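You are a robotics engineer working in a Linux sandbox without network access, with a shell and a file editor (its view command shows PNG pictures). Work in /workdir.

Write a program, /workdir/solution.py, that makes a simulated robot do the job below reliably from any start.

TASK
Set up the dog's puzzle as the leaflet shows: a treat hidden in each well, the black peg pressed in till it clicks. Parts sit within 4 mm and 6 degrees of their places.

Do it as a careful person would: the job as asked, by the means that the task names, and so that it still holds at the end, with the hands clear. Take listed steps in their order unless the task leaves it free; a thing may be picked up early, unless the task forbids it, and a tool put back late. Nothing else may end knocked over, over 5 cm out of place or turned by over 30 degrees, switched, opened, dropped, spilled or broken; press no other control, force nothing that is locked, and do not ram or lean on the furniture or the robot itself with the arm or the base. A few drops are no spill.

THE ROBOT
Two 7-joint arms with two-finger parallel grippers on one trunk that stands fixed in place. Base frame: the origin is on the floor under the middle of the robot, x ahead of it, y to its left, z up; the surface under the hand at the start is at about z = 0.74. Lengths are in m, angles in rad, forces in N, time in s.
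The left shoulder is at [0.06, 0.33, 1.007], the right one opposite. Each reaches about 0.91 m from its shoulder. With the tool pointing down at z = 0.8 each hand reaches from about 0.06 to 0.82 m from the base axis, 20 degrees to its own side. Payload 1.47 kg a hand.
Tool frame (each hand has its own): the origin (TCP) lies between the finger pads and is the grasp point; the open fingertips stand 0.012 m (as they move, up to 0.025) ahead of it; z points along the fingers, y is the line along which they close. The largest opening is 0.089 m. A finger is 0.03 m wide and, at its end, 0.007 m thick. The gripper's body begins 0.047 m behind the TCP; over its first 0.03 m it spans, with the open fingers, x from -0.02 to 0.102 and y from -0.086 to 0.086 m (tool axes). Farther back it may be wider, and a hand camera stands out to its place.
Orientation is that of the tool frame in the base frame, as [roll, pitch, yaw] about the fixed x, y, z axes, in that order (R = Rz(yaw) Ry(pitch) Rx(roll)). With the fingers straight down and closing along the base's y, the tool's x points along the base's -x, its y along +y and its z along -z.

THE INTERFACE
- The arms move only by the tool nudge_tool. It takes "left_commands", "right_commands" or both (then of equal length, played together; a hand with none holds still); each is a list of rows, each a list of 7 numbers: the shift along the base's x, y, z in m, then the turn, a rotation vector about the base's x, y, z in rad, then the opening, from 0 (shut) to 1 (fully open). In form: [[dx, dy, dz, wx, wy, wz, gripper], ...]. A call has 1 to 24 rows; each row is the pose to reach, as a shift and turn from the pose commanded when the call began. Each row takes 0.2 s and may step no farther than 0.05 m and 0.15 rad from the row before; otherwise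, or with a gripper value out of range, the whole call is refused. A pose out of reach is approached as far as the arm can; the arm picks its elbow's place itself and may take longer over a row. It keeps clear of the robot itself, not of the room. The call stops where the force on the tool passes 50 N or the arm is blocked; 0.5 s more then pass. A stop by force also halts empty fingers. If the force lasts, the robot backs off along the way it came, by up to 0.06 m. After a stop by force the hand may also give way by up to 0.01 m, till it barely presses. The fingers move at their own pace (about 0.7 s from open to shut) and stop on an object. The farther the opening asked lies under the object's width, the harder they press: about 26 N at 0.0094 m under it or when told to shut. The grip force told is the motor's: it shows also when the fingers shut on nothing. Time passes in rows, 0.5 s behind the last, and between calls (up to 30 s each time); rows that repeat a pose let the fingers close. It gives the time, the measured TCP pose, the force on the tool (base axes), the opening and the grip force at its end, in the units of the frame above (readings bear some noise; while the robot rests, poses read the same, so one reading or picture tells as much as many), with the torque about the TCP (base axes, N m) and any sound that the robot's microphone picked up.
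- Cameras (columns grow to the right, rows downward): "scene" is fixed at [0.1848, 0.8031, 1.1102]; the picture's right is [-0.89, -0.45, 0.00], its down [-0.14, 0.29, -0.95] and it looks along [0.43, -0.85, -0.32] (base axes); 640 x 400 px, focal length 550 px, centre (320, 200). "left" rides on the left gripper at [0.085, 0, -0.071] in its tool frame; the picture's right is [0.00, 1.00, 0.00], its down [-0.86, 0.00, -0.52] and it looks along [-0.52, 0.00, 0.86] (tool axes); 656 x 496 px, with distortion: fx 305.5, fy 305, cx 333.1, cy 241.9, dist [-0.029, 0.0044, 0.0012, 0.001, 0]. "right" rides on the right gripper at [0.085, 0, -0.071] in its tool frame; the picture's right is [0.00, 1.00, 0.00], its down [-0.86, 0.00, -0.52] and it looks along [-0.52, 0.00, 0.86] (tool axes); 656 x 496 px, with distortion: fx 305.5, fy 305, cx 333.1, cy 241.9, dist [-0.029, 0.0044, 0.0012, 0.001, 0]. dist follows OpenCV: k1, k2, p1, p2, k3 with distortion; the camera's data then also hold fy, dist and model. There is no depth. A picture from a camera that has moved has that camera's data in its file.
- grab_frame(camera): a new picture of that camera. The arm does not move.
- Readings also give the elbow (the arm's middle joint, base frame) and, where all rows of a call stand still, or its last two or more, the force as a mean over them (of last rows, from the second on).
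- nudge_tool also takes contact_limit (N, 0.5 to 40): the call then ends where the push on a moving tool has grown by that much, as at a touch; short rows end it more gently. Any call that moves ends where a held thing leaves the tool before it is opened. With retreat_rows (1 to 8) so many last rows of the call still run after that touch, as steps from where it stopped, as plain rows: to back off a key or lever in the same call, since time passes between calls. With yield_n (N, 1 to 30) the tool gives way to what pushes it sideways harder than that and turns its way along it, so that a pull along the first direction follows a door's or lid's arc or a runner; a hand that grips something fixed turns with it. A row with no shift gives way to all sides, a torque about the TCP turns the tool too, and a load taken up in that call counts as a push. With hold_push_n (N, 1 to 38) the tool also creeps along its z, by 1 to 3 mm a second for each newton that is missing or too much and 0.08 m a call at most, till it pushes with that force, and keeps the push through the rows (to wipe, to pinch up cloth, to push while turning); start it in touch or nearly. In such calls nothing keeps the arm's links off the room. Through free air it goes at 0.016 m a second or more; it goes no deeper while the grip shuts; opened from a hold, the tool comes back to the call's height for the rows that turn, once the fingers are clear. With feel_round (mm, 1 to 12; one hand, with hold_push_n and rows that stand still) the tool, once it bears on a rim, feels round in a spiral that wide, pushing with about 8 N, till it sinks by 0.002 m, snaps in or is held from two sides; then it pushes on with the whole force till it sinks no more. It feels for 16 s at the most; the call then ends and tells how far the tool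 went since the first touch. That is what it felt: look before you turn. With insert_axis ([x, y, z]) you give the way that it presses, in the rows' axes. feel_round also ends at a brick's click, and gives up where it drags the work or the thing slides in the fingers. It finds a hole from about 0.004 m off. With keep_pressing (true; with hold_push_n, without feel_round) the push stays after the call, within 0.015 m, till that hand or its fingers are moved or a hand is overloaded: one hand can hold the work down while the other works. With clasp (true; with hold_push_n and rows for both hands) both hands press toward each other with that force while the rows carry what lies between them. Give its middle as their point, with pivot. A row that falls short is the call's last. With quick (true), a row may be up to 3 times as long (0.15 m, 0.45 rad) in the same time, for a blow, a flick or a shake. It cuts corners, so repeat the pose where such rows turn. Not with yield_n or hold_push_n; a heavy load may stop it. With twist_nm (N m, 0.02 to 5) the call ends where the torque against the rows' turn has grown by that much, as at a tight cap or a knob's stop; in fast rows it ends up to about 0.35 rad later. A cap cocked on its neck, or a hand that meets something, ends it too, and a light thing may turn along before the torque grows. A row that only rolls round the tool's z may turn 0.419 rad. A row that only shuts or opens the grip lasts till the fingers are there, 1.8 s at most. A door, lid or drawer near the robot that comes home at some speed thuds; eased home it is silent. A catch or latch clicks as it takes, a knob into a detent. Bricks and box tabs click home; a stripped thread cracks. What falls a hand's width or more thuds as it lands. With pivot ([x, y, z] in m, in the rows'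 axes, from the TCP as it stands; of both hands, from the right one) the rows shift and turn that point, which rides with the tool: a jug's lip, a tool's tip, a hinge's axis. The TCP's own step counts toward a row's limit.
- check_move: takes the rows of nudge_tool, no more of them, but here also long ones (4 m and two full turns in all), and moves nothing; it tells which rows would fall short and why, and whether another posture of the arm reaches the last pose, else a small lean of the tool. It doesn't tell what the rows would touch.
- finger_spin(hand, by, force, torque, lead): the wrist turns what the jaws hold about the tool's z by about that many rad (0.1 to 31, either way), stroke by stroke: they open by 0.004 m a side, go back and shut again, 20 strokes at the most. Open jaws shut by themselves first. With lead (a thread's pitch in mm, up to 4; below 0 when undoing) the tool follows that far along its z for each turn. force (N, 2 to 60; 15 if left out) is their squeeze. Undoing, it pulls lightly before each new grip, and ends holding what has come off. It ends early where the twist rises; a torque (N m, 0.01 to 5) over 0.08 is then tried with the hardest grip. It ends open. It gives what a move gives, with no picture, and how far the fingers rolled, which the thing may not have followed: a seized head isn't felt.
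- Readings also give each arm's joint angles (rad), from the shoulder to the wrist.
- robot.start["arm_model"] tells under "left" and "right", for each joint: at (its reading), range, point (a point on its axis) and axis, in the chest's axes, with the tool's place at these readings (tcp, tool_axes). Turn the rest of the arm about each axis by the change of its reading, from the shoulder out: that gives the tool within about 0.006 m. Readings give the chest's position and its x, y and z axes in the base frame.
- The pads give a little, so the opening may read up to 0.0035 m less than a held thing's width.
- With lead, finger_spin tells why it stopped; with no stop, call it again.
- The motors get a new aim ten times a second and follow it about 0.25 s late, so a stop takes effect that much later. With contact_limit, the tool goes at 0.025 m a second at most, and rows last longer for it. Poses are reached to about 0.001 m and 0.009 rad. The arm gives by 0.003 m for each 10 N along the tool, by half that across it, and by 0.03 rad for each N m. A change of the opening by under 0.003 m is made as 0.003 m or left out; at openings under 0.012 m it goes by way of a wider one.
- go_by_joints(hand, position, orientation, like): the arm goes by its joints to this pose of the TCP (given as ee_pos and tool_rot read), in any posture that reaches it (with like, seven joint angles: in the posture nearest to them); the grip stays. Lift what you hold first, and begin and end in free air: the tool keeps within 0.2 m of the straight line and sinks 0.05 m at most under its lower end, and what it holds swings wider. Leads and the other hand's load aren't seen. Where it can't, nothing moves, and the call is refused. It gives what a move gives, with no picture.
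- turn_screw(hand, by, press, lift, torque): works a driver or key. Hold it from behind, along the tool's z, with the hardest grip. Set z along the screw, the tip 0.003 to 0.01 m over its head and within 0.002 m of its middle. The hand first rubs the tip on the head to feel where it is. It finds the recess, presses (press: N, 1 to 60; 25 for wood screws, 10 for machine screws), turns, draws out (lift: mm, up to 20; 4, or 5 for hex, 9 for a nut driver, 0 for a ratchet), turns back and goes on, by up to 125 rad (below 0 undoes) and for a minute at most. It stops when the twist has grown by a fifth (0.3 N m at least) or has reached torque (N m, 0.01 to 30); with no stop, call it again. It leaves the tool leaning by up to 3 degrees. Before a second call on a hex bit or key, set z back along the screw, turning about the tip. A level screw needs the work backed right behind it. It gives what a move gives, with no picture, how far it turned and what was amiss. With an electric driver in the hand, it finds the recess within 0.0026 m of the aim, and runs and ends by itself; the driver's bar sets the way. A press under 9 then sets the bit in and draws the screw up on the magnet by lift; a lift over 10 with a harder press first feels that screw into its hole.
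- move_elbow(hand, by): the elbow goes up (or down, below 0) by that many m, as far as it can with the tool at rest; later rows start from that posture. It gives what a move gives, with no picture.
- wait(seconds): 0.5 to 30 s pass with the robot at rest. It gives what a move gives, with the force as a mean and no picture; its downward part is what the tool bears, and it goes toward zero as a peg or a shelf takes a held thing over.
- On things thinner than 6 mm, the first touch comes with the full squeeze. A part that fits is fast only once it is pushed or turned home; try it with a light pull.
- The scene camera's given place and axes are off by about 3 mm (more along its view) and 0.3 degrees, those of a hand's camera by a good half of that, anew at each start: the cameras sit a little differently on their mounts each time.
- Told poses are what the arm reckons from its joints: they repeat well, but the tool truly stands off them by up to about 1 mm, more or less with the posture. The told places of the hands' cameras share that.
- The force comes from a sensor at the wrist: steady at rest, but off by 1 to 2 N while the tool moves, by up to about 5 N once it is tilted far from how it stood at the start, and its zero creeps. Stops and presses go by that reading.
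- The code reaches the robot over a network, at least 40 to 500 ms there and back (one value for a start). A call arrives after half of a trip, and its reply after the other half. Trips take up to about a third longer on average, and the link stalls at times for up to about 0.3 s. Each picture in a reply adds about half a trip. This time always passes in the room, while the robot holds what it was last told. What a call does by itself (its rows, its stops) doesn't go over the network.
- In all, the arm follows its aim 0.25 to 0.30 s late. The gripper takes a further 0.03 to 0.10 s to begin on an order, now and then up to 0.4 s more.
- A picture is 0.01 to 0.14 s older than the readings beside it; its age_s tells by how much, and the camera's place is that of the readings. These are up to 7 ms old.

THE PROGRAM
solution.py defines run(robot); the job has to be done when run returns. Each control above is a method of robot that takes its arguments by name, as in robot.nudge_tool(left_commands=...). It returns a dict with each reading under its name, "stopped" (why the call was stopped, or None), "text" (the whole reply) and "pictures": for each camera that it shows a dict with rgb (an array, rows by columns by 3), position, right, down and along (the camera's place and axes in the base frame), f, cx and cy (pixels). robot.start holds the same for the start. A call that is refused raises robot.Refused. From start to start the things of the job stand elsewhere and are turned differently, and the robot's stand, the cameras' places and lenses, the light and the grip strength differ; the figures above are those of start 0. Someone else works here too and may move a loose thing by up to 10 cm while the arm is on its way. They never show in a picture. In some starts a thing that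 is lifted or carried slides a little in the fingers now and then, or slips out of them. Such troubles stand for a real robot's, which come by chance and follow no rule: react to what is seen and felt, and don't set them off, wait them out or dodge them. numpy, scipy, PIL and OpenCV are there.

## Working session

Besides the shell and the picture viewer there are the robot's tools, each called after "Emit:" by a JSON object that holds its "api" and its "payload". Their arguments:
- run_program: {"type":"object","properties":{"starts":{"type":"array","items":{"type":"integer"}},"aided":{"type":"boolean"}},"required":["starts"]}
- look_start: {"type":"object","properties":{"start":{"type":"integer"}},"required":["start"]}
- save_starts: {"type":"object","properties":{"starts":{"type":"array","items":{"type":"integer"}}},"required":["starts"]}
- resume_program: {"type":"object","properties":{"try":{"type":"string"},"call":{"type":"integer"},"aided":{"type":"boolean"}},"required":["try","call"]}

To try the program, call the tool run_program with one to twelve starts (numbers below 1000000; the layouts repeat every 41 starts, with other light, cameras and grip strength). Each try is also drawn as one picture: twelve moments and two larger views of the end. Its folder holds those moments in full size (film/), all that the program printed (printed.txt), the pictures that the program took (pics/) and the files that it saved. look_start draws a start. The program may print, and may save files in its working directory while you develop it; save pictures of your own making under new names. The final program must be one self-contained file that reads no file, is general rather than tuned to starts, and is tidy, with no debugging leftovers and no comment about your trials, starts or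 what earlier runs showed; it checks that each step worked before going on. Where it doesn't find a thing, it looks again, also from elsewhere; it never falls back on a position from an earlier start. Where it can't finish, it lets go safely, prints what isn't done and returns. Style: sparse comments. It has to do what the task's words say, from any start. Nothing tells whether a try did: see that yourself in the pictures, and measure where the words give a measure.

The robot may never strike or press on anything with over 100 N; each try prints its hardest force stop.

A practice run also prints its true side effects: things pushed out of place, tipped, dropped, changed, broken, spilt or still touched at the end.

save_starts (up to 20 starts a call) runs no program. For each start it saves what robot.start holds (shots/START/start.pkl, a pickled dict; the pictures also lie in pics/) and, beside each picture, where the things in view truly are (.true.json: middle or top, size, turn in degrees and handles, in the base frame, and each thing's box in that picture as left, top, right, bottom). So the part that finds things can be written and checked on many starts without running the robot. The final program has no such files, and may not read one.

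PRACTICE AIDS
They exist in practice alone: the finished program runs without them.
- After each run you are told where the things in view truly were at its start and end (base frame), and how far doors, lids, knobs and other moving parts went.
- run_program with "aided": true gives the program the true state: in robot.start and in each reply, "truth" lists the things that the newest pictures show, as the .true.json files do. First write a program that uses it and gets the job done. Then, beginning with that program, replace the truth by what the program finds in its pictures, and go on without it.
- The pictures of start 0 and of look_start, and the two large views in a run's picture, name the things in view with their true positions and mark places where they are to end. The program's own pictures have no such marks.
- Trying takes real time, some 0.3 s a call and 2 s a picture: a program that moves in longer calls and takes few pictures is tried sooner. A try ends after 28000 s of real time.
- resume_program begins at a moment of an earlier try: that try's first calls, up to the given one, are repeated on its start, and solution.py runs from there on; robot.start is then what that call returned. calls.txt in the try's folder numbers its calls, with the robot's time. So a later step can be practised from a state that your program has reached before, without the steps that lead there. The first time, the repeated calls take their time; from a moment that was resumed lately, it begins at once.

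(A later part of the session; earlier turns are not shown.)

```bash
cd /workdir; cat src/h_job.py
```

```text
# ---------------------------------------------------------------- looking round

LOOKOUTS = [(0.45, 0.22), (0.78, 0.22), (0.78, -0.3), (0.45, -0.35), (0.55, -0.05), (0.4, 0.42), (0.6, -0.52)]


class Seeker(Mover):
    def __init__(self, robot):
        super().__init__(robot)
        self.filled = set()
        self.views = [arm.look(robot.start) for arm in self.arms]
        self.leaflet.T = spot_leaflet(self.views)
        self.board.T = max(map(spot_board, self.views), key=lambda pair: pair[0])[1]

    def lookouts(self, first=()):
        for point, distance in [*first, *(((x, y, TABLE_Z), 0.36) for x, y in LOOKOUTS)]:
            try:
                yield self.view_of(self.by_nearness(np.array(point))[0], point, distance)
            except Trouble:
                continue

    def handiest(self, point):
        """The arm that is at work near the point, or else the nearer one."""
        busy = [arm for arm in self.arms if norm(point - arm.pose[:3]) < 0.2 and self.setbacks < 2]
        return (busy + self.by_nearness(point))[0]

    def survey(self):
        views = list(self.views)
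        for arm in self.arms:
            self.park(arm)
        self.find_board()
        for arm in (self.right, self.left):
            self.calibrate(arm)
        for view, arm in zip(views, self.arms):
            view.remount(arm.mount)
            self.note(view)
        for view in self.lookouts():
            views.append(view)
            self.note(view)
            sure = all(thing.score > SURE[thing.kind] + 0.1 for thing in self.parts + [self.block])
            if sure and len(self.treats) >= len(WELLS):
                break
        T = spot_leaflet(views)
        if T is not None:
            self.leaflet.T = fit(self.leaflet, T, views, (0.02, 0.02, 0, 0, 0, 0.05))[0]
        self.dish = [treat.centre for treat in self.treats]

    def find_board(self):
        if not any(map(self.seek_board, self.lookouts([] if self.board.T is None else [(self.board.centre, 0.33)]))):
            raise Trouble("the board was not found")

    def calibrate(self, arm):
        views = [self.view_of(arm, self.point((0, 0), FLOOR), 0.23, turn, slant)
                 for turn, slant in ((-1.5, 0), (0, 0.6), (0, 0), (1.5, 0))]
        mount, match = calibrate(self.board, views)
        if match < 0.55:
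            raise Trouble("the board could not be measured")
        arm.mount = mount
        self.check_board(views[2])

    def locate(self, thing):
        """Finds a thing that has been moved or has fallen, however it lies."""
        first = [] if thing.T is None else [(np.r_[thing.centre[:2], TABLE_Z + 0.02], d) for d in (0.24, 0.36)]
        self.riding.pop(thing, None)
        thing.T = None
        for view in self.lookouts(first):
            clear = view.without(self.solids(self.board) + self.lookalikes(thing))
            points = [there[:3, 3] for level in (0, FLOOR) for there, _ in glimpses(thing, clear, level, 0.008)
                      if self.over_board(there[:3, 3]) == bool(level)]
            if thing.kind == "lid" and self.lid_shows(view, thing):
                points.append(self.point(ROUND_WELLS[thing.colour], FLOOR))
            for point in sorted(points, key=lambda p: norm(p - view.T[:3, 3]))[:3]:
                if self.examine(thing, point + 0.012 * UP):
                    return
        raise Trouble("the %s was not found" % thing.name)

    def examine(self, thing, point):
        """Measures a thing from above and from two sides; tells whether it is there."""
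        arm = self.handiest(point)
        views = [self.view_of(arm, point, 0.2, *way) for way in ((-1.3, 0.65), (0, 0), (1.3, 0.65))]
        return self.measure(thing, point, views)

    def check_well(self, colour):
        point = self.point(WELLS[colour], FLOOR)
        view = self.view_of(self.handiest(point), point, 0.17)
        self.check_board(view)
        if self.holds_treat(view, colour):
            self.filled.add(colour)
        return colour in self.filled

    def unaccounted(self):
        return len(self.treats) + len(self.filled) < len(WELLS)

    def empty_wells(self, p, within):
        away = {c: norm(self.point(at, FLOOR)[:2] - p[:2]) for c, at in WELLS.items() if c not in self.filled}
        return [colour for colour in sorted(away, key=away.get) if away[colour] < within]

    def count_treats(self):
        """Looks for the treats that are not accounted for: in the wells, on the board and on the table."""
        lost = [treat for treat in self.treats if treat.missing]
        for treat in lost:
            self.treats.remove(treat)
            self.riding.pop(treat, None)
        for treat in lost:
            for colour in self.empty_wells(treat.centre, 0.15):
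                if self.unaccounted():
                    self.check_well(colour)
        if not self.unaccounted():
            return
        spots = [np.r_[treat.centre[:2], TABLE_Z + 0.03] for treat in lost]
        spots += [self.point(at, FLOOR) for at in ((-90, -30), (0, 100), (90, -30))]
        views = []
        for view in self.lookouts([(point, 0.24) for point in spots]):
            views.append(view)
            self.note(view)
            if self.unaccounted() and len(views) == len(spots):
                self.note_stray(views[-3:])
            if not self.unaccounted():
                return
        for colour in self.empty_wells(self.board.centre, 0.2):
            self.check_well(colour)
        for treat in lost:
            if self.unaccounted():      # let go right over a well and seen nowhere else
                self.filled.update(self.empty_wells(treat.centre, 0.012))


# ---------------------------------------------------------------- taking and setting down

# How far over its place, in mm, a thing is just clear of the board.
CLEAR = {"treat": 9, "slider": 13, "lid": 11, "peg": 13}


def holds(arm, thing):
    return arm.opening > max(arm.width + 0.0018, ((thing.grip or GRIPS[thing.kind])[1] - 7) * MM)


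class Handler(Seeker):
    def take(self, arm, thing, path, grasp):
        """Closes the fingers on the thing."""
        _, width, opening, _ = grip_of(thing)
        self.park(arm.other)
        arm.width = opening
        arm.move(path, 0.04)
        view = self.look(arm)
        if thing in self.riding:
            self.check_board(view)
        if not self.sight(thing, view):
            raise Trouble("the %s is not where it was" % thing.name)
        self.note(view, thing)
        poses = grasps(thing, self.heights(thing), grasp[3])
        poses[:, 3] = grasp[3] + wrap(poses[:, 3] - grasp[3])
        change = norm((poses - grasp) / (0.02, 0.02, 0.02, 0.5, 0.12, 0.1))
        if not len(poses) or change.min() > 1:
            raise Trouble("the %s has shifted" % thing.name)
        grasp = poses[change.argmin()]
        arm.move([raised(grasp, 0.045), raised(grasp, 0.022)], 0.015)
        arm.follow([grasp], 0.004, contact_limit=4)
        thing.missing = True
        if norm(arm.pose[:3] - grasp[:3]) > 0.003:
            raise Trouble("the fingers did not get down to the %s" % thing.name)
        arm.grip(GENTLE if thing.kind == "treat" else 0)
        if not holds(arm, thing) or arm.opening > width + (0.008 if thing.kind == "treat" else 0.0025):
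            raise Trouble("the fingers did not close on the %s" % thing.name)
        held = inverse(arm.tool) @ thing.T
        if thing.kind == "treat":
            held = held @ frame(w=UP * wrap(np.arctan2(-held[1, 0], held[1, 1]), PI / 2))
        arm.load, arm.held, thing.missing = thing, frame((0, -grip_point(thing, held)[1], 0)) @ held, False
        self.riding.pop(thing, None)

    def carry(self, arm, path, step=0.03, **options):
        """Moves with a load; tells whether the tool got to the end."""
        arrived = arm.follow(path, step, **options)
        thing = arm.load
        thing.T = arm.tool @ arm.held
        if not arrived:
            arm.grip(arm.width)
        if not holds(arm, thing):
            arm.load, thing.missing = None, True
            raise Trouble("the %s slipped out of the fingers" % thing.name)
        return arrived

    def release(self, arm):
        thing, arm.load = arm.load, None
        self.record(thing, arm.tool @ arm.held)
        arm.grip(arm.opening + 0.007)
        arm.rise(0.06)

    def hover(self, arm, places):
        """Carries the load over the handiest of the places and measures both; returns the place and the tool's goal."""
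        thing = arm.load
        for _ in range(2):
            _, _, place, path = self.delivery(arm, thing, places, [(0, arm.pose, arm.q, arm.held)], self.heights(thing))
            if place is None:
                raise Trouble("there is no way to bring the %s" % thing.name)
            if not self.carry(arm, [*path[:CROSSING.stop], raised(path[-1], (CLEAR[thing.kind] + 22) * MM)]):
                raise Trouble("the %s hand was held up" % arm.side)
            view = self.look(arm)
            self.sight_load(arm, view)
            if not place.board or self.track_board(view):
                return place, place.tools(thing, arm.held, path[-1][3])
            self.carry(arm, [raised(arm.pose, 0.16)])
            if not self.seek_board(self.look(arm)):
                break
        raise Trouble("the board is not where it was")

    def set_down(self, arm, places):
        thing = arm.load
        place, goal = self.hover(arm, places)
        clear = CLEAR[thing.kind] * MM if place.board else 0.008
        for attempt in range(3):
            self.carry(arm, [raised(goal, arm.pose[2] - goal[2]), raised(goal, clear)], 0.01)
            self.carry(arm, [raised(goal, 0 if place.board else -0.001)], 0.002, contact_limit=4)
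            tight = thing.kind in ("peg", "lid") or (thing.kind == "slider" and attempt)
            if place.board and tight and arm.pose[2] - goal[2] > 0.003:
                arm.push(8, 3, feel_round=4)
                self.carry(arm, [raised(arm.pose, max(goal[2] - arm.pose[2], 0))], 0.003)
            if arm.pose[2] - goal[2] < (0.003 if place.board else 0.007):
                return self.release(arm)
            self.carry(arm, [raised(arm.pose, goal[2] + clear + 0.02 - arm.pose[2])], 0.005)
            view = self.look(arm)
            self.sight_load(arm, view)
            if place.board:
                self.check_board(view)
            goal = place.tools(thing, arm.held, goal[3])
        raise Trouble("the %s would not go down" % thing.name)

    def bring(self, thing, place):
        """Brings a thing to a place, by way of the table where one grasp won't do; returns the arm."""
        for _ in range(3):
            if thing.T is None or thing.missing:
                self.locate(thing)
            places, thing.grip = [place], None
            cost, arm, path, grasp = self.plan(thing, places)
            if cost > 6:
                stages = self.stages(thing, place)
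                for thing.grip in (None, BY_SHAFT, BY_ENDS) if thing.kind == "peg" and arm is None else (None,):
                    staged = self.plan(thing, [stage for stage in stages if stage.cost < cost - 1])
                    if staged[0] < cost:
                        places, (cost, arm, path, grasp) = stages, staged
                        break
            if arm is None:
                break
            self.take(arm, thing, path, grasp)
            if not self.carry(arm, [raised(arm.pose, 0.03)], 0.005, contact_limit=8):
                self.release(arm)
                break
            if thing.kind == "peg":
                self.sight_load(arm, self.look(arm))
            self.set_down(arm, places)
            if places[0] is place:
                return arm
            thing.missing = lean(thing.T) > 0.1 and thing.kind != "peg"
        thing.missing = True
        raise Trouble("there is no way to bring the %s" % thing.name)

    def back_off(self):
        """Sets down what is held and lifts the hands clear."""
        for arm in self.arms:
            thing = arm.load
            if thing:
                turns = [leaning(k * PI / 4, PEG_LEAN) for k in range(8)] if thing.kind == "peg" else [np.eye(4)]
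                try:
                    self.set_down(arm, [Place(frame(at) @ T) for at in self.free_spots(thing, arm) for T in turns])
                except Trouble:
                    if arm.load:
                        arm.follow([raised(arm.pose, TABLE_Z - arm.pose[2])], 0.003, contact_limit=4)
                        self.release(arm)
                thing.missing = True
            if arm.pose[2] < TABLE_Z + 0.11:
                if arm.width < arm.opening - 0.003:
                    arm.grip(arm.opening + 0.008)
                arm.rise(TABLE_Z + 0.12 - arm.pose[2])


# ---------------------------------------------------------------- the leaflet's steps

class Job(Handler):
    def __init__(self, robot):
        super().__init__(robot)
        self.locked, self.covered = False, set()

    def fill(self, wells):
        """Drops a treat into one of the wells, the farthest first so that none is carried over a full one."""
        self.count_treats()
        empty = [colour for colour in wells if colour not in self.filled]
        if not empty:
            return
        if not self.treats:
            raise Trouble("there is no treat left")
        treat = min(self.treats, key=lambda treat: (treat not in self.riding, norm(treat.centre - self.board.centre)))
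        if treat not in self.riding and all(norm(treat.centre - p) > 0.006 for p in self.dish):
            treat.missing = not self.examine(treat, treat.centre)
            if treat.missing:
                raise Trouble("a treat is not where it was")
        colour = max(empty, key=lambda colour: norm(self.point(WELLS[colour], FLOOR) - treat.centre))
        self.bring(treat, Place(TREAT_DROPS[colour], self.board, PI / 2))
        treat.missing = True
        if not self.check_well(colour):
            raise Trouble("no treat shows in the %s well" % colour)
        self.treats.remove(treat)
        self.riding.pop(treat)

    def entered(self, slider):
        return not slider.missing and slider in self.riding and in_channel(self.riding[slider])

    def slide(self, slider):
        home = SLIDER_HOMES[slider.colour]
        for _ in range(5):
            if slider.T is None or slider.missing:
                self.locate(slider)
            if not self.entered(slider):
                self.bring(slider, Place(on_board(BAY, FLOOR), self.board, PI))
            elif abs(self.offset(slider, home)[0]) > 0.002:
                self.shift(slider, home)
            else:
                return
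        raise Trouble("the %s is not in its place" % slider.name)

    def shift(self, slider, home):
        """Moves a slider along the channel by its knob."""
        heights, way = self.heights(slider), -self.offset(slider, home)[0] * self.board.T[:3, 0]
        for arm in sorted(self.arms, key=lambda arm: arm is not self.handiest(slider.centre)):
            poses, cost, paths, _ = self.approaches(arm, slider, heights, way)
            if np.isfinite(cost).any():
                break
        else:
            raise Trouble("there is no way to shift the %s" % slider.name)
        self.take(arm, slider, paths[cost.argmin()], poses[cost.argmin()])
        slider.T = arm.tool @ arm.held
        way = np.r_[self.board.T[:2, :2] @ -self.offset(slider, home)[:2], 0.0005, 0, 0, 0]
        for part in line(arm.pose, arm.pose + way, 3)[0]:
            if not self.carry(arm, [part], 0.005, contact_limit=6):
                break
        self.release(arm)
        view = self.view_of(arm, slider.centre, 0.16)
        self.check_board(view)
        if not self.sight(slider, view):
            raise Trouble("the %s does not show in the channel" % slider.name)

    def peg_in_hole(self):
        """Looks straight down for the peg's round head over the hole."""
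        point = self.point(PEG_HOLE, PEG_LOOSE + PEG_LENGTH)
        view = self.view_of(self.handiest(point), point, 0.15)
        self.check_board(view)
        loose = self.board.T @ on_board(PEG_HOLE, PEG_LOOSE)
        score, T = best_fit(self.peg, [loose], [self.isolate(self.peg, view, loose)], LEVEL, (10, 6, 4, 3))
        if score < 0.55 or norm(T[:2, 3] - loose[:2, 3]) > 0.004:
            return False
        self.record(self.peg, loose)
        return True

    def lock(self):
        near = self.peg.T is not None and norm(self.peg.centre[:2] - self.point(PEG_HOLE, 0)[:2]) < 0.04
        if not (near and self.peg_in_hole()):
            self.peg.missing |= near
            self.bring(self.peg, Place(PEG_DROP, self.board))
            if not self.peg_in_hole():
                raise Trouble("the peg is not in its hole")
        self.press(self.handiest(self.peg.centre))

    def press(self, arm):
        """Presses the peg home with the shut fingers."""
        ends = np.array([(0, 0, 0, yaw, tilt, 0) for yaw in np.arange(12) * PI / 6 for tilt in TILTS[:5]])
        tip = np.c_[-0.013 * (ends[:, 4] > 0), 0 * ends[:, 4], 0 * ends[:, 4] + fingertip(0)]
        top = self.point(PEG_HOLE, PEG_LOOSE + PEG_LENGTH)
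        ends[:, :3] = top + 0.018 * UP - (tool_axes(ends) @ tip[..., None])[..., 0]
        arm.width = 0
        self.go(arm, ends, 6 * ends[:, 4])
        arm.follow([raised(arm.pose, -0.031)], 0.003, contact_limit=3)

        def standing():
            """How far the peg, felt by the fingers, stands above its home."""
            return apply(arm.tool, hand_points(0)[0])[:, 2].min() - top[2] + (PEG_LOOSE - PEG_HOME) * MM

        if standing() > (FLOOR - PEG_HOME - 3) * MM:
            self.peg.T = None
            raise Trouble("the peg stands beside its hole")
        heard = False
        for force in (14, 26, 34, 38):
            if standing() > 0.003:
                heard |= arm.push(force, 8, yield_n=2)
        if standing() > 0.003:
            arm.follow([raised(arm.pose, -0.014)], 0.001, yield_n=2)
        left = standing()
        arm.rise(0.06)
        if not (abs(left) < 0.0025 or (heard and abs(left) < 0.004)):
            raise Trouble("the peg did not click in")
        self.record(self.peg, self.board.T @ on_board(PEG_HOLE, PEG_HOME))
        self.locked = True

    def cover(self, lid):
        view = self.look(self.bring(lid, Place(LID_HOMES[lid.colour], self.board)))
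        self.check_board(view)
        self.record(lid, self.board.T @ LID_HOMES[lid.colour])
        if not self.lid_shows(view, lid):
            lid.missing = True
            raise Trouble("the %s does not sit in its ring" % lid.name)
        self.covered.add(lid)

    def inspect(self):
        """Looks the board over once more and marks the parts that are not in their places."""
        for x in (-70, 70):
            point = self.point((x, 0), FLOOR)
            view = self.view_of(self.handiest(point), point, 0.2)
            self.check_board(view)
            for part in [*self.sliders.values(), *self.lids.values()]:
                if (self.riding[part][0, 3] < -0.03) != (x < 0):
                    continue
                if part.kind == "slider":
                    self.sight(part, view)
                elif not self.lid_shows(view, part):
                    part.missing = True
                    self.covered.discard(part)

    def insist(self, step, *args):
        for self.setbacks in range(8):
            try:
                if self.board.missing:
                    self.find_board()
                return step(*args)
            except (Trouble, self.robot.Refused) as trouble:
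                print("Trying again:", trouble)
                self.back_off()
        raise Trouble("too many setbacks")

    def undone(self):
        """The steps still to do, in the leaflet's order."""
        steps = []
        if not self.filled >= set(CHANNEL_WELLS):
            steps.append(("treats in the channel", self.fill, CHANNEL_WELLS))
        for slider in self.sliders.values():
            if not self.entered(slider) or abs(self.offset(slider, SLIDER_HOMES[slider.colour])[0]) > 0.003:
                steps.append((slider.name, self.slide, slider))
        if not self.locked:
            steps.append(("peg", self.lock))
        if not self.filled >= set(ROUND_WELLS):
            steps.append(("treats in the ringed wells", self.fill, ROUND_WELLS))
        for lid in self.lids.values():
            if lid not in self.covered:
                steps.append((lid.name, self.cover, lid))
        return steps

    def work(self):
        self.insist(self.survey)
        for _ in range(24):
            if not self.undone():
                self.insist(self.inspect)
            if not self.undone():
                return
            self.insist(*self.undone()[0][1:])


def run(robot):
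    job = Job(robot)
    try:
        job.work()
    except Exception as trouble:
        print("Stopped:", trouble)
    for arm in job.arms:
        try:
            job.back_off()
            job.park(arm)
        except (Trouble, robot.Refused) as trouble:
            print("The %s hand stays where it is:" % arm.side, trouble)
    left = [step[0] for step in job.undone()]
    print("Not done: " + ", ".join(left) if left else "The puzzle is set up.")
```

```bash
cd /workdir; cat src/z_dev.py; cat tools/lg.sh tools/show.py tools/raw.py tools/runs.py tools/build.sh tools/ed.py; ls runs | tail -30
```

```text
# ======== dev tail
import time as _time, sys as _sys, pickle as _pickle
np.set_printoptions(precision=2, suppress=True, linewidth=220)
_looks = []
_log = open('log.txt', 'w')
import builtins as _b
def _p(*a): _b.print(*a, file=_log, flush=True)
def print(*a): _p(*a); _b.print('#%d' % _spy.n, *a)
_DROP = None
class _Spy:
    def __init__(s, r):
        s.r, s.start, s.Refused, s.n, s.truth, s.t, s.k = r, r.start, r.Refused, 0, r.start.get('truth'), 0, 0
        s.drops, s.rng = 0, np.random.default_rng(int(r.start['pictures']['scene']['rgb'].sum()))
    def __getattr__(s, name):
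        def call(**k):
            f = _sys._getframe(1); chain = []
            while f and len(chain) < 2:
                n = f.f_code.co_name
                if not n.startswith(('<', '_')) and n not in ('nudge', 'follow', 'move', 'look', 'carry', 'go', 'lookouts', 'push'): chain.append(n)
                f = f.f_back
            s.n += 1; chain = '<'.join(chain)
            key = [a for a in k if a.endswith('commands')]
            arm = key and _job and getattr(_job, key[0].split('_')[0])
            if _DROP and arm and arm.load and chain.startswith('hover<set_down') and len(k[key[0]]) > 5 and _spy.drops < _DROP[1] and s.rng.random() < _DROP[0].get(arm.load.kind, 0):
                rows = k[key[0]]; cut = int(len(rows) * s.rng.uniform(*_DROP[2])); rows = [list(r) for r in rows[:cut + 2]]; s.drops += 1
                for r in rows[cut:]: r[6] = (arm.opening + 0.02) / arm.widest
                s.r.nudge_tool(**{key[0]: rows}); s.r.nudge_tool(**{key[0]: [[0, 0, 0, 0, 0, 0, rows[-1][6]]] * 2}); s.n += 2
                o = s.r.nudge_tool(**{key[0]: [[0] * 6 + [arm.width / arm.widest]] * 2}); o['stopped'] = 'DEV DROP ' + arm.load.name
            else: o = getattr(s.r, name)(**k)
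            if o.get('truth'): s.truth = o['truth']
            side = k.get('hand') or k.get('camera') or ('left' if 'left_commands' in k else 'right')
            opts = {a: b for a, b in k.items() if not a.endswith('commands') and a not in ('position', 'orientation', 'like')}
            if name == 'grab_frame': s.k += 1; s.chain = chain; _p('#%d LOOK %d %s %s' % (s.n, s.k, side, chain))
            else:
                extra = {a: b for a, b in o.items() if not a.startswith(('left', 'right', 'chest', 'stopped in')) and a not in ('text', 'pictures', 'time', 'truth') and b}
                if 'stopped' in extra: extra['stopped'] = extra['stopped'].split('; the commanded')[0]
                _p('#%d t%.0f %s %s' % (s.n, o['time'], side[0], chain), opts or '', np.array(o[side + '_ee_pos']) * 1000, 'F', o[side + '_force'], 'op %.1f/%.0f' % (o[side + '_opening'] * 1000, o[side + '_grip_force']), extra or '', np.array(o[side + '_joint angles']) if name != 'nudge_tool' or extra or abs(o[side + '_joint angles'][2]) > .45 else '')
            return o
        return call
_NAMES = {'board': 'puzzle board', 'treat': 'dog treat', 'peg': 'locking peg'}
def _cmp(thing, T=None):
    T = thing.T if T is None else T
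    if T is None: return 'None'
    c = apply(T, thing.middle)
    out = '%s %s yaw %.1f lean %.1f' % (thing.name, c * 1000, np.degrees(heading(T[:3, 0])), np.degrees(lean(T)))
    ts = [t for t in (_spy.truth or []) if t['name'] == _NAMES.get(thing.name, thing.name)]
    if ts:
        t = min(ts, key=lambda t: norm(c - t['centre']))
        out += ' | err %s yaw %s tilt %s' % ((c - t['centre']) * 1000, t['yaw'], t['tilt'])
    return out
def _after(name, show):
    f = getattr(Job, name)
    def _g(self, *a, **k):
        global _job; _job = self
        try: r = f(self, *a, **k)
        except Trouble: _p('   ', name, 'FAILED', _last, _best); raise
        text = show(self, r, *a)
        if text: _p('   ', name, text)
        return r
    setattr(Job, name, _g)
_fit, _best_fit, _look, _last, _best, _job = fit, best_fit, Arm.look, '', '', None
def fit(thing, *a, **k):
    global _last
    r = _fit(thing, *a, **k); _last = '(%.2f)' % r[1]; return r
def best_fit(*a, **k):
    global _best
    r = _best_fit(*a, **k); _best = '[%.2f]' % r[0]; return r
def _l(arm, reply=None):
    v = _look(arm, reply)
    if reply is None:
        _looks.append(dict(side=arm.side, tool=arm.tool, opening=arm.opening, mount=arm.mount, grey=arm.grey, truth=_spy.truth, chain=_spy.chain, n=_spy.n,
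                           things=[(t.name, t.T) for t in _job.things()] if _job else [], load=arm.load and arm.load.name, held=arm.held))
    return v
Arm.look = _l
_after('sight', lambda J, r, thing, *a: '%s %s %s' % (r, _best, _cmp(thing)))
_after('holds_treat', lambda J, r, v, c: '%s %s %s' % (r, c, _sq))
_after('note_stray', lambda J, r, v: '%s %s' % (_sq, [_cmp(t) for t in J.treats if t in J.riding]))
_after('count_treats', lambda J, r: '%s %d' % (sorted(J.filled), len(J.treats)))
_squares, _support, _sq, _sup = squares, support, '', ''
def squares(*a):
    global _sq
    r = _squares(*a); _sq = '<%.2f>' % r[0].max(); return r
def support(*a):
    global _sup
    r = _support(*a); _sup = '{%.2f}' % r; return r
_after('sight_load', lambda J, r, arm, view: '%s grip %s axis %s %s' % (_last, grip_point(arm.load, arm.held) * 1000, arm.held[:3, 2], _cmp(arm.load)))
_after('track_board', lambda J, r, *a: '%s %s %s' % (_last, _sup, _cmp(J.board)))
_after('examine', lambda J, r, thing, T: '%s %s %s' % (r, _best, _cmp(thing)))
_after('lid_shows', lambda J, r, v, lid: '%s %s' % (r, _cmp(lid)))
_after('peg_in_hole', lambda J, r: '%s %s %s' % (r, _best, _cmp(J.peg)))
_after('calibrate', lambda J, r, arm: str(arm.mount * 1000))
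_after('park', lambda J, r, arm: '')
_after('survey', lambda J, r: '\n      '.join(['%.2f ' % t.score + _cmp(t) for t in J.things()]))
_after('plan', lambda J, r, thing, places, arms=None: '' if arms else '%s %s cost %.2f %s' % (r[1] and r[1].side, thing.name, r[0], r[3]))
_after('stages', lambda J, r, *a: str(np.sort([s.cost for s in r])[:12]))
_run = run
def run(robot):
    global _spy
    _spy = _Spy(robot); t0 = _time.time()
    try: _run(_spy)
    finally:
        _pickle.dump(_looks, open('looks.pkl', 'wb'))
        print('real %.0f cpu %.0f' % (_time.time() - t0, _time.process_time()))
_plan, _forced = Job.plan, []
def _fp(J, thing, places, arms=None):
    want = BY_ENDS
    if _FORCE and thing.kind == 'peg' and not arms and not _forced and int(J.robot.start['pictures']['scene']['rgb'].sum()) % 2:
        if thing.grip is not want: return (np.inf, None, None, None)
        _forced.append(1); print('FORCED', want)
    return _plan(J, thing, places, arms)
Job.plan = _fp
_FORCE = False
#!/bin/bash
# lg.sh run from to
awk -v a=$2 -v b=$3 '/^#/{n=substr($1,2)+0} n>=a&&n<=b' /workdir/runs/$1/log.txt | grep -v "track_board\|swing_to\| park<" | sed -e "s/{'contact_limit': \([0-9]*\)}/c\1/" -e 's/  */ /g' -e 's/stopped in row [0-9]* ([a-z]* hand): //' | cut -c1-${4:-175}
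from runs import *
cols=int(sys.argv[1]); zoom=float(sys.argv[2]); size=int(sys.argv[3]); ims=[]
for a in sys.argv[4:]:
    if '_' in a: R=Run(a); continue
    v=R.view(int(a)); ims.append(label(draw(v,[],((333,275 if zoom>1 else 248),248/zoom),size,False),R.dir[-10:]+' '+a))
sheet(ims,cols)
import sys,cv2,numpy as np,glob
cols=int(sys.argv[1]); zoom=float(sys.argv[2]); size=int(sys.argv[3]); ims=[]
for a in sys.argv[4:]:
    if '_' in a: d='/workdir/runs/'+a; continue
    f=glob.glob(d+'/pics/%03d_*.png'%int(a))[0]; im=cv2.imread(f); h=248/zoom; s=size/(2*h); c=(333,275 if zoom>1 else 248)
    im=cv2.warpAffine(im,np.array([[s,0,size/2-s*c[0]],[0,s,size/2-s*c[1]]]),(size,size),flags=cv2.INTER_CUBIC)
    for col,w in (((0,0,0),3),((255,255,255),1)): cv2.putText(im,d[-7:]+' '+a,(4,16),0,.55,col,w)
    ims.append(im)
ims+=[ims[0]*0]*(-len(ims)%cols)
cv2.imwrite('/workdir/view/a.png',np.vstack([np.hstack(ims[i:i+cols]) for i in range(0,len(ims),cols)]))
from vis import *
import pickle
class Run:
    def __init__(s,name):
        s.dir='/workdir/runs/'+name; s.L=pickle.load(open(s.dir+'/looks.pkl','rb'))
        s.files=[f[:-4] for f in sorted(glob.glob(s.dir+'/pics/*.png'),key=lambda f:int(os.path.basename(f).split('_')[0])) if '/000_' not in f]
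    def __getitem__(s,k): return s.L[k-1]
    def view(s,k,mount=None):
        l=s[k]; return View(cam.load(s.files[k-1]),l['tool'],l['opening'],l['mount'] if mount is None else mount,l['grey'])
    def thing(s,k,name):
        kind={'board':'board','peg':'peg','treat':'treat','peg block':'block'}.get(name,name.split()[-1])
        t=Thing(name,kind,{'board':'timber','peg':'black','treat':'brown','block':'brown'}.get(kind,name.split()[0])); t.T=dict(s[k]['things'])[name]; return t
    def truth(s,k,name):
        name={'board':'puzzle board','treat':'dog treat','peg':'locking peg'}.get(name,name)
        return [t for t in s[k]['truth'] if t['name']==name]
def label(im,t):
    cv2.putText(im,str(t),(4,16),0,.55,(0,0,0),3); cv2.putText(im,str(t),(4,16),0,.55,(255,255,255),1); return im
def scene(R,k):
    S=Scene(); d=R[k]['things']
    for t in [S.board,S.leaflet,S.block,*S.parts]: t.T=dict(d).get(t.name)
    for t in S.parts:
        if t.T is not None: S.record(t,t.T)
    return S
def vw(R,k,S):
    v=R.view(k); v.wood=v.mask(S.board.solid()); return v
def err(R,k,t):
    u=R.truth(k,t.name)
    if t.T is None or not u: return None
    u=min(u,key=lambda u:norm(t.centre-u['centre']))
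    return '%s lean %.1f true %s'%((t.centre-u['centre'])*1000, np.degrees(lean(t.T)), u['tilt'])
#!/bin/bash
cd /workdir
if [ "$1" = final ]; then cat src/[a-y]_*.py > solution.py; else cat src/[a-z]_*.py > solution.py; fi
python -m py_compile solution.py && wc -l solution.py; rm -rf __pycache__
def sub(path, old, new, count=1):
    path='/workdir/src/'+path
    s=open(path).read(); assert old in s, (path, old[:60]); open(path,'w').write(s.replace(old,new,count))
020_start48
020_start55
020_start59
020_start60
021_start42
021_start43
021_start44
021_start59
022_start46
022_start47
022_start49
022_start50
022_start51
022_start52
022_start53
022_start54
023_start20
023_start21
023_start22
023_start23
023_start24
023_start25
023_start26
023_start27
023_start28
023_start29
024_start20
024_start24
024_start25
024_start26
```

```bash
cd /workdir; tools/lg.sh 024_start24 300 380 200
```

```text
#300 LOOK 68 left view_of<examine
#301 t599 l view_of<examine [501.1 26.5 893.5] F [-0.7, -0.7, -0.3] op 88.7/0 
#302 LOOK 69 left view_of<examine
 examine False [0.28] None
#303 t604 l view_of<locate [ 444.5 40.3 1021.2] F [-0.8, 0.5, -0.8] op 88.7/0 
#304 LOOK 70 left view_of<locate
#305 t608 l view_of<examine [474.5 -9.1 893.1] F [0.2, 0.0, 0.1] op 88.7/0 
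#306 LOOK 71 left view_of<examine
#307 t612 l view_of<examine [461.2 28.3 893.1] F [-0.6, 0.2, -0.4] op 88.7/0 [ 1.13 0.08 -0.48 2.24 0.06 0.62 -0.05]
#309 LOOK 72 left view_of<examine
#310 t618 l view_of<examine [500.9 26.8 893.5] F [-1.0, -0.7, -0.6] op 88.7/0 
#311 LOOK 73 left view_of<examine
 examine False [0.25] None
#312 t622 l view_of<locate [ 406.4 231.9 1001.4] F [-0.6, 0.4, -0.8] op 88.7/0 
#313 LOOK 74 left view_of<locate
#314 t627 l view_of<examine [472.7 -3.4 893.3] F [0.0, 0.1, -0.1] op 88.7/0 
#315 LOOK 75 left view_of<examine
#316 t631 l view_of<examine [459.9 34.1 893.7] F [-0.6, 0.2, -0.5] op 88.7/0 [ 1.16 0.07 -0.52 2.26 0.06 0.62 -0.04]
#318 LOOK 76 left view_of<examine
#319 t636 l view_of<examine [499.6 33.2 894.1] F [-0.8, -0.3, -0.7] op 88.7/0 
#320 LOOK 77 left view_of<examine
 examine False [0.25] None
#321 t642 l view_of<locate [ 734.7 227.1 1001.4] F [-0.8, 0.9, -0.6] op 88.7/0 
#322 LOOK 78 left view_of<locate
#324 t649 r view_of<locate [ 739.1 -279.6 1001.2] F [0.4, 0.3, -0.1] op 88.7/0 
#325 LOOK 79 right view_of<locate
#326 t653 r view_of<locate [ 403.9 -346.9 1000.7] F [0.7, 0.4, -0.3] op 88.7/0 
#327 LOOK 80 right view_of<locate
#328 t656 r view_of<locate [ 510.8 -72. 1001.9] F [0.1, 0.0, -0.1] op 88.7/0 
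#329 LOOK 81 right view_of<locate
#332 t666 l view_of<examine [474.4 -14. 893.1] F [-0.1, 0.1, 0.1] op 88.7/0 
#333 LOOK 82 left view_of<examine
#334 t670 l view_of<examine [462.3 24.4 893.6] F [-0.5, 0.4, -0.5] op 88.7/0 
#335 LOOK 83 left view_of<examine
#336 t674 l view_of<examine [502.4 23.2 893.5] F [-0.7, -0.5, -0.8] op 88.7/0 
#337 LOOK 84 left view_of<examine
 examine False [0.21] None
#338 t680 l view_of<locate [ 366. 389.1 1001.7] F [0.0, 0.4, 0.0] op 88.7/0 
#339 LOOK 85 left view_of<locate
#340 t686 l view_of<examine [468.2 3.9 893.3] F [0.2, 0.0, 0.1] op 88.7/0 [ 1.18 0.35 -0.46 1.84 -0.09 1.08 -1.16]
#342 LOOK 86 left view_of<examine
#343 t691 l view_of<examine [454.8 42.5 893.2] F [-0.9, 0.5, -0.6] op 88.7/0 
#344 LOOK 87 left view_of<examine
#345 t695 l view_of<examine [495.7 41.1 894.3] F [-0.9, -0.6, -0.6] op 88.7/0 
#346 LOOK 88 left view_of<examine
 examine False [0.26] None
#349 t705 r view_of<locate [ 557. -504.7 1001.5] F [0.2, 0.5, -0.5] op 88.7/0 
#350 LOOK 89 right view_of<locate
Trying again: the purple slider was not found
#352 t711 l view_of<locate [ 406.3 232.3 1001.9] F [-0.6, 1.0, -0.4] op 88.7/0 
#353 LOOK 90 left view_of<locate
#354 t716 l view_of<examine [473.2 -3.4 893.6] F [-0.1, 0.2, 0.1] op 88.7/0 
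#355 LOOK 91 left view_of<examine
#356 t720 l view_of<examine [460.2 33.8 893.6] F [-0.5, 0.2, -0.5] op 88.7/0 
#357 LOOK 92 left view_of<examine
#358 t723 l view_of<examine [499.4 33. 893.4] F [-0.9, -0.5, -0.5] op 88.7/0 
#359 LOOK 93 left view_of<examine
 examine False [0.28] None
#360 t729 l view_of<locate [ 735.3 227.1 1001.9] F [-0.5, 0.9, -0.5] op 88.7/0 
#361 LOOK 94 left view_of<locate
#363 t736 r view_of<locate [ 733.6 -302.1 1001.5] F [0.1, 0.5, -0.1] op 88.7/0 
#364 LOOK 95 right view_of<locate
#365 t739 r view_of<locate [ 403.8 -347.7 1001.2] F [-0.2, 0.1, -0.7] op 88.7/0 
#366 LOOK 96 right view_of<locate
#367 t743 r view_of<locate [ 510.5 -71.9 1001.6] F [0.3, -0.2, -0.2] op 88.7/0 [-0.02 -0.13 0.53 2.21 0.11 0.65 -0.08]
#369 LOOK 97 right view_of<locate
#371 t753 l view_of<examine [474.4 -13.6 893.8] F [-0.2, 0.2, 0.3] op 88.7/0 
#372 LOOK 98 left view_of<examine
#373 t757 l view_of<examine [461.9 25.8 892.8] F [-0.9, 0.4, -0.4] op 88.7/0 
#374 LOOK 99 left view_of<examine
#375 t761 l view_of<examine [502.3 23.4 894.3] F [-1.1, -0.5, -0.2] op 88.7/0 
#376 LOOK 100 left view_of<examine
 examine False [0.27] None
#377 t766 l view_of<locate [ 366. 388.5 1000.8] F [-0.5, 0.9, 0.3] op 88.7/0 
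#378 LOOK 101 left view_of<locate
#379 t772 l view_of<examine [467.3 5.8 893.9] F [-0.5, 0.2, 0.4] op 88.7/0 
#380 LOOK 102 left view_of<examine
```

```bash
cd /workdir; for s in 20 24 25 26; do echo == $s; cat runs/024_start$s/printed.txt | head -30; done; for s in 20 24 25 26 29; do echo == 23 $s; cat runs/023_start$s/printed.txt | head -30; done
```

```text
== 20
#230 Trying again: the blue lid is not where it was
#290 The puzzle is set up.
#290 real 1342 cpu 63
== 24
#122 Trying again: the orange slider slipped out of the fingers
#182 Trying again: the peg has shifted
#350 Trying again: the purple slider was not found
#389 Trying again: the purple slider was not found
#429 Trying again: the purple slider was not found
#462 Trying again: the purple slider was not found
#494 Trying again: the purple slider was not found
#531 Trying again: the purple slider was not found
#564 Trying again: the purple slider was not found
#597 Trying again: the purple slider was not found
#597 Stopped: too many setbacks
#598 Not done: purple slider
#598 real 2811 cpu 140
== 25
#209 Trying again: the treat is not where it was
#282 The puzzle is set up.
#282 real 1211 cpu 62
== 26
#66 Trying again: the fingers did not get down to the treat
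#76 Trying again: there is no way to bring the treat
#174 Trying again: the peg slipped out of the fingers
#299 The puzzle is set up.
#299 real 1390 cpu 76
== 23 20
Trying again: the orange slider slipped out of the fingers
Trying again: the peg is not in its hole
Trying again: there is no way to bring the peg
Trying again: there is no way to bring the peg
Trying again: there is no way to bring the peg
Trying again: there is no way to bring the peg
Trying again: the peg slipped out of the fingers
Trying again: there is no way to bring the peg
Trying again: there is no way to bring the peg
Stopped: too many setbacks
Not done: peg, treats in the ringed wells, blue lid, yellow lid, red lid
== 23 24
Trying again: the peg slipped out of the fingers
Trying again: the peg is not in its hole
Trying again: the purple slider was not found
Trying again: the purple slider was not found
Trying again: the purple slider was not found
Trying again: the purple slider was not found
Trying again: the purple slider was not found
Trying again: the purple slider was not found
Trying again: the purple slider was not found
Trying again: the purple slider was not found
Stopped: too many setbacks
Not done: purple slider
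== 23 25
Trying again: the fingers did not get down to the treat
The puzzle is set up.
== 23 26
Trying again: the treat slipped out of the fingers
Trying again: the fingers did not get down to the treat
The puzzle is set up.
== 23 29
Trying again: the treat slipped out of the fingers
The puzzle is set up.
```

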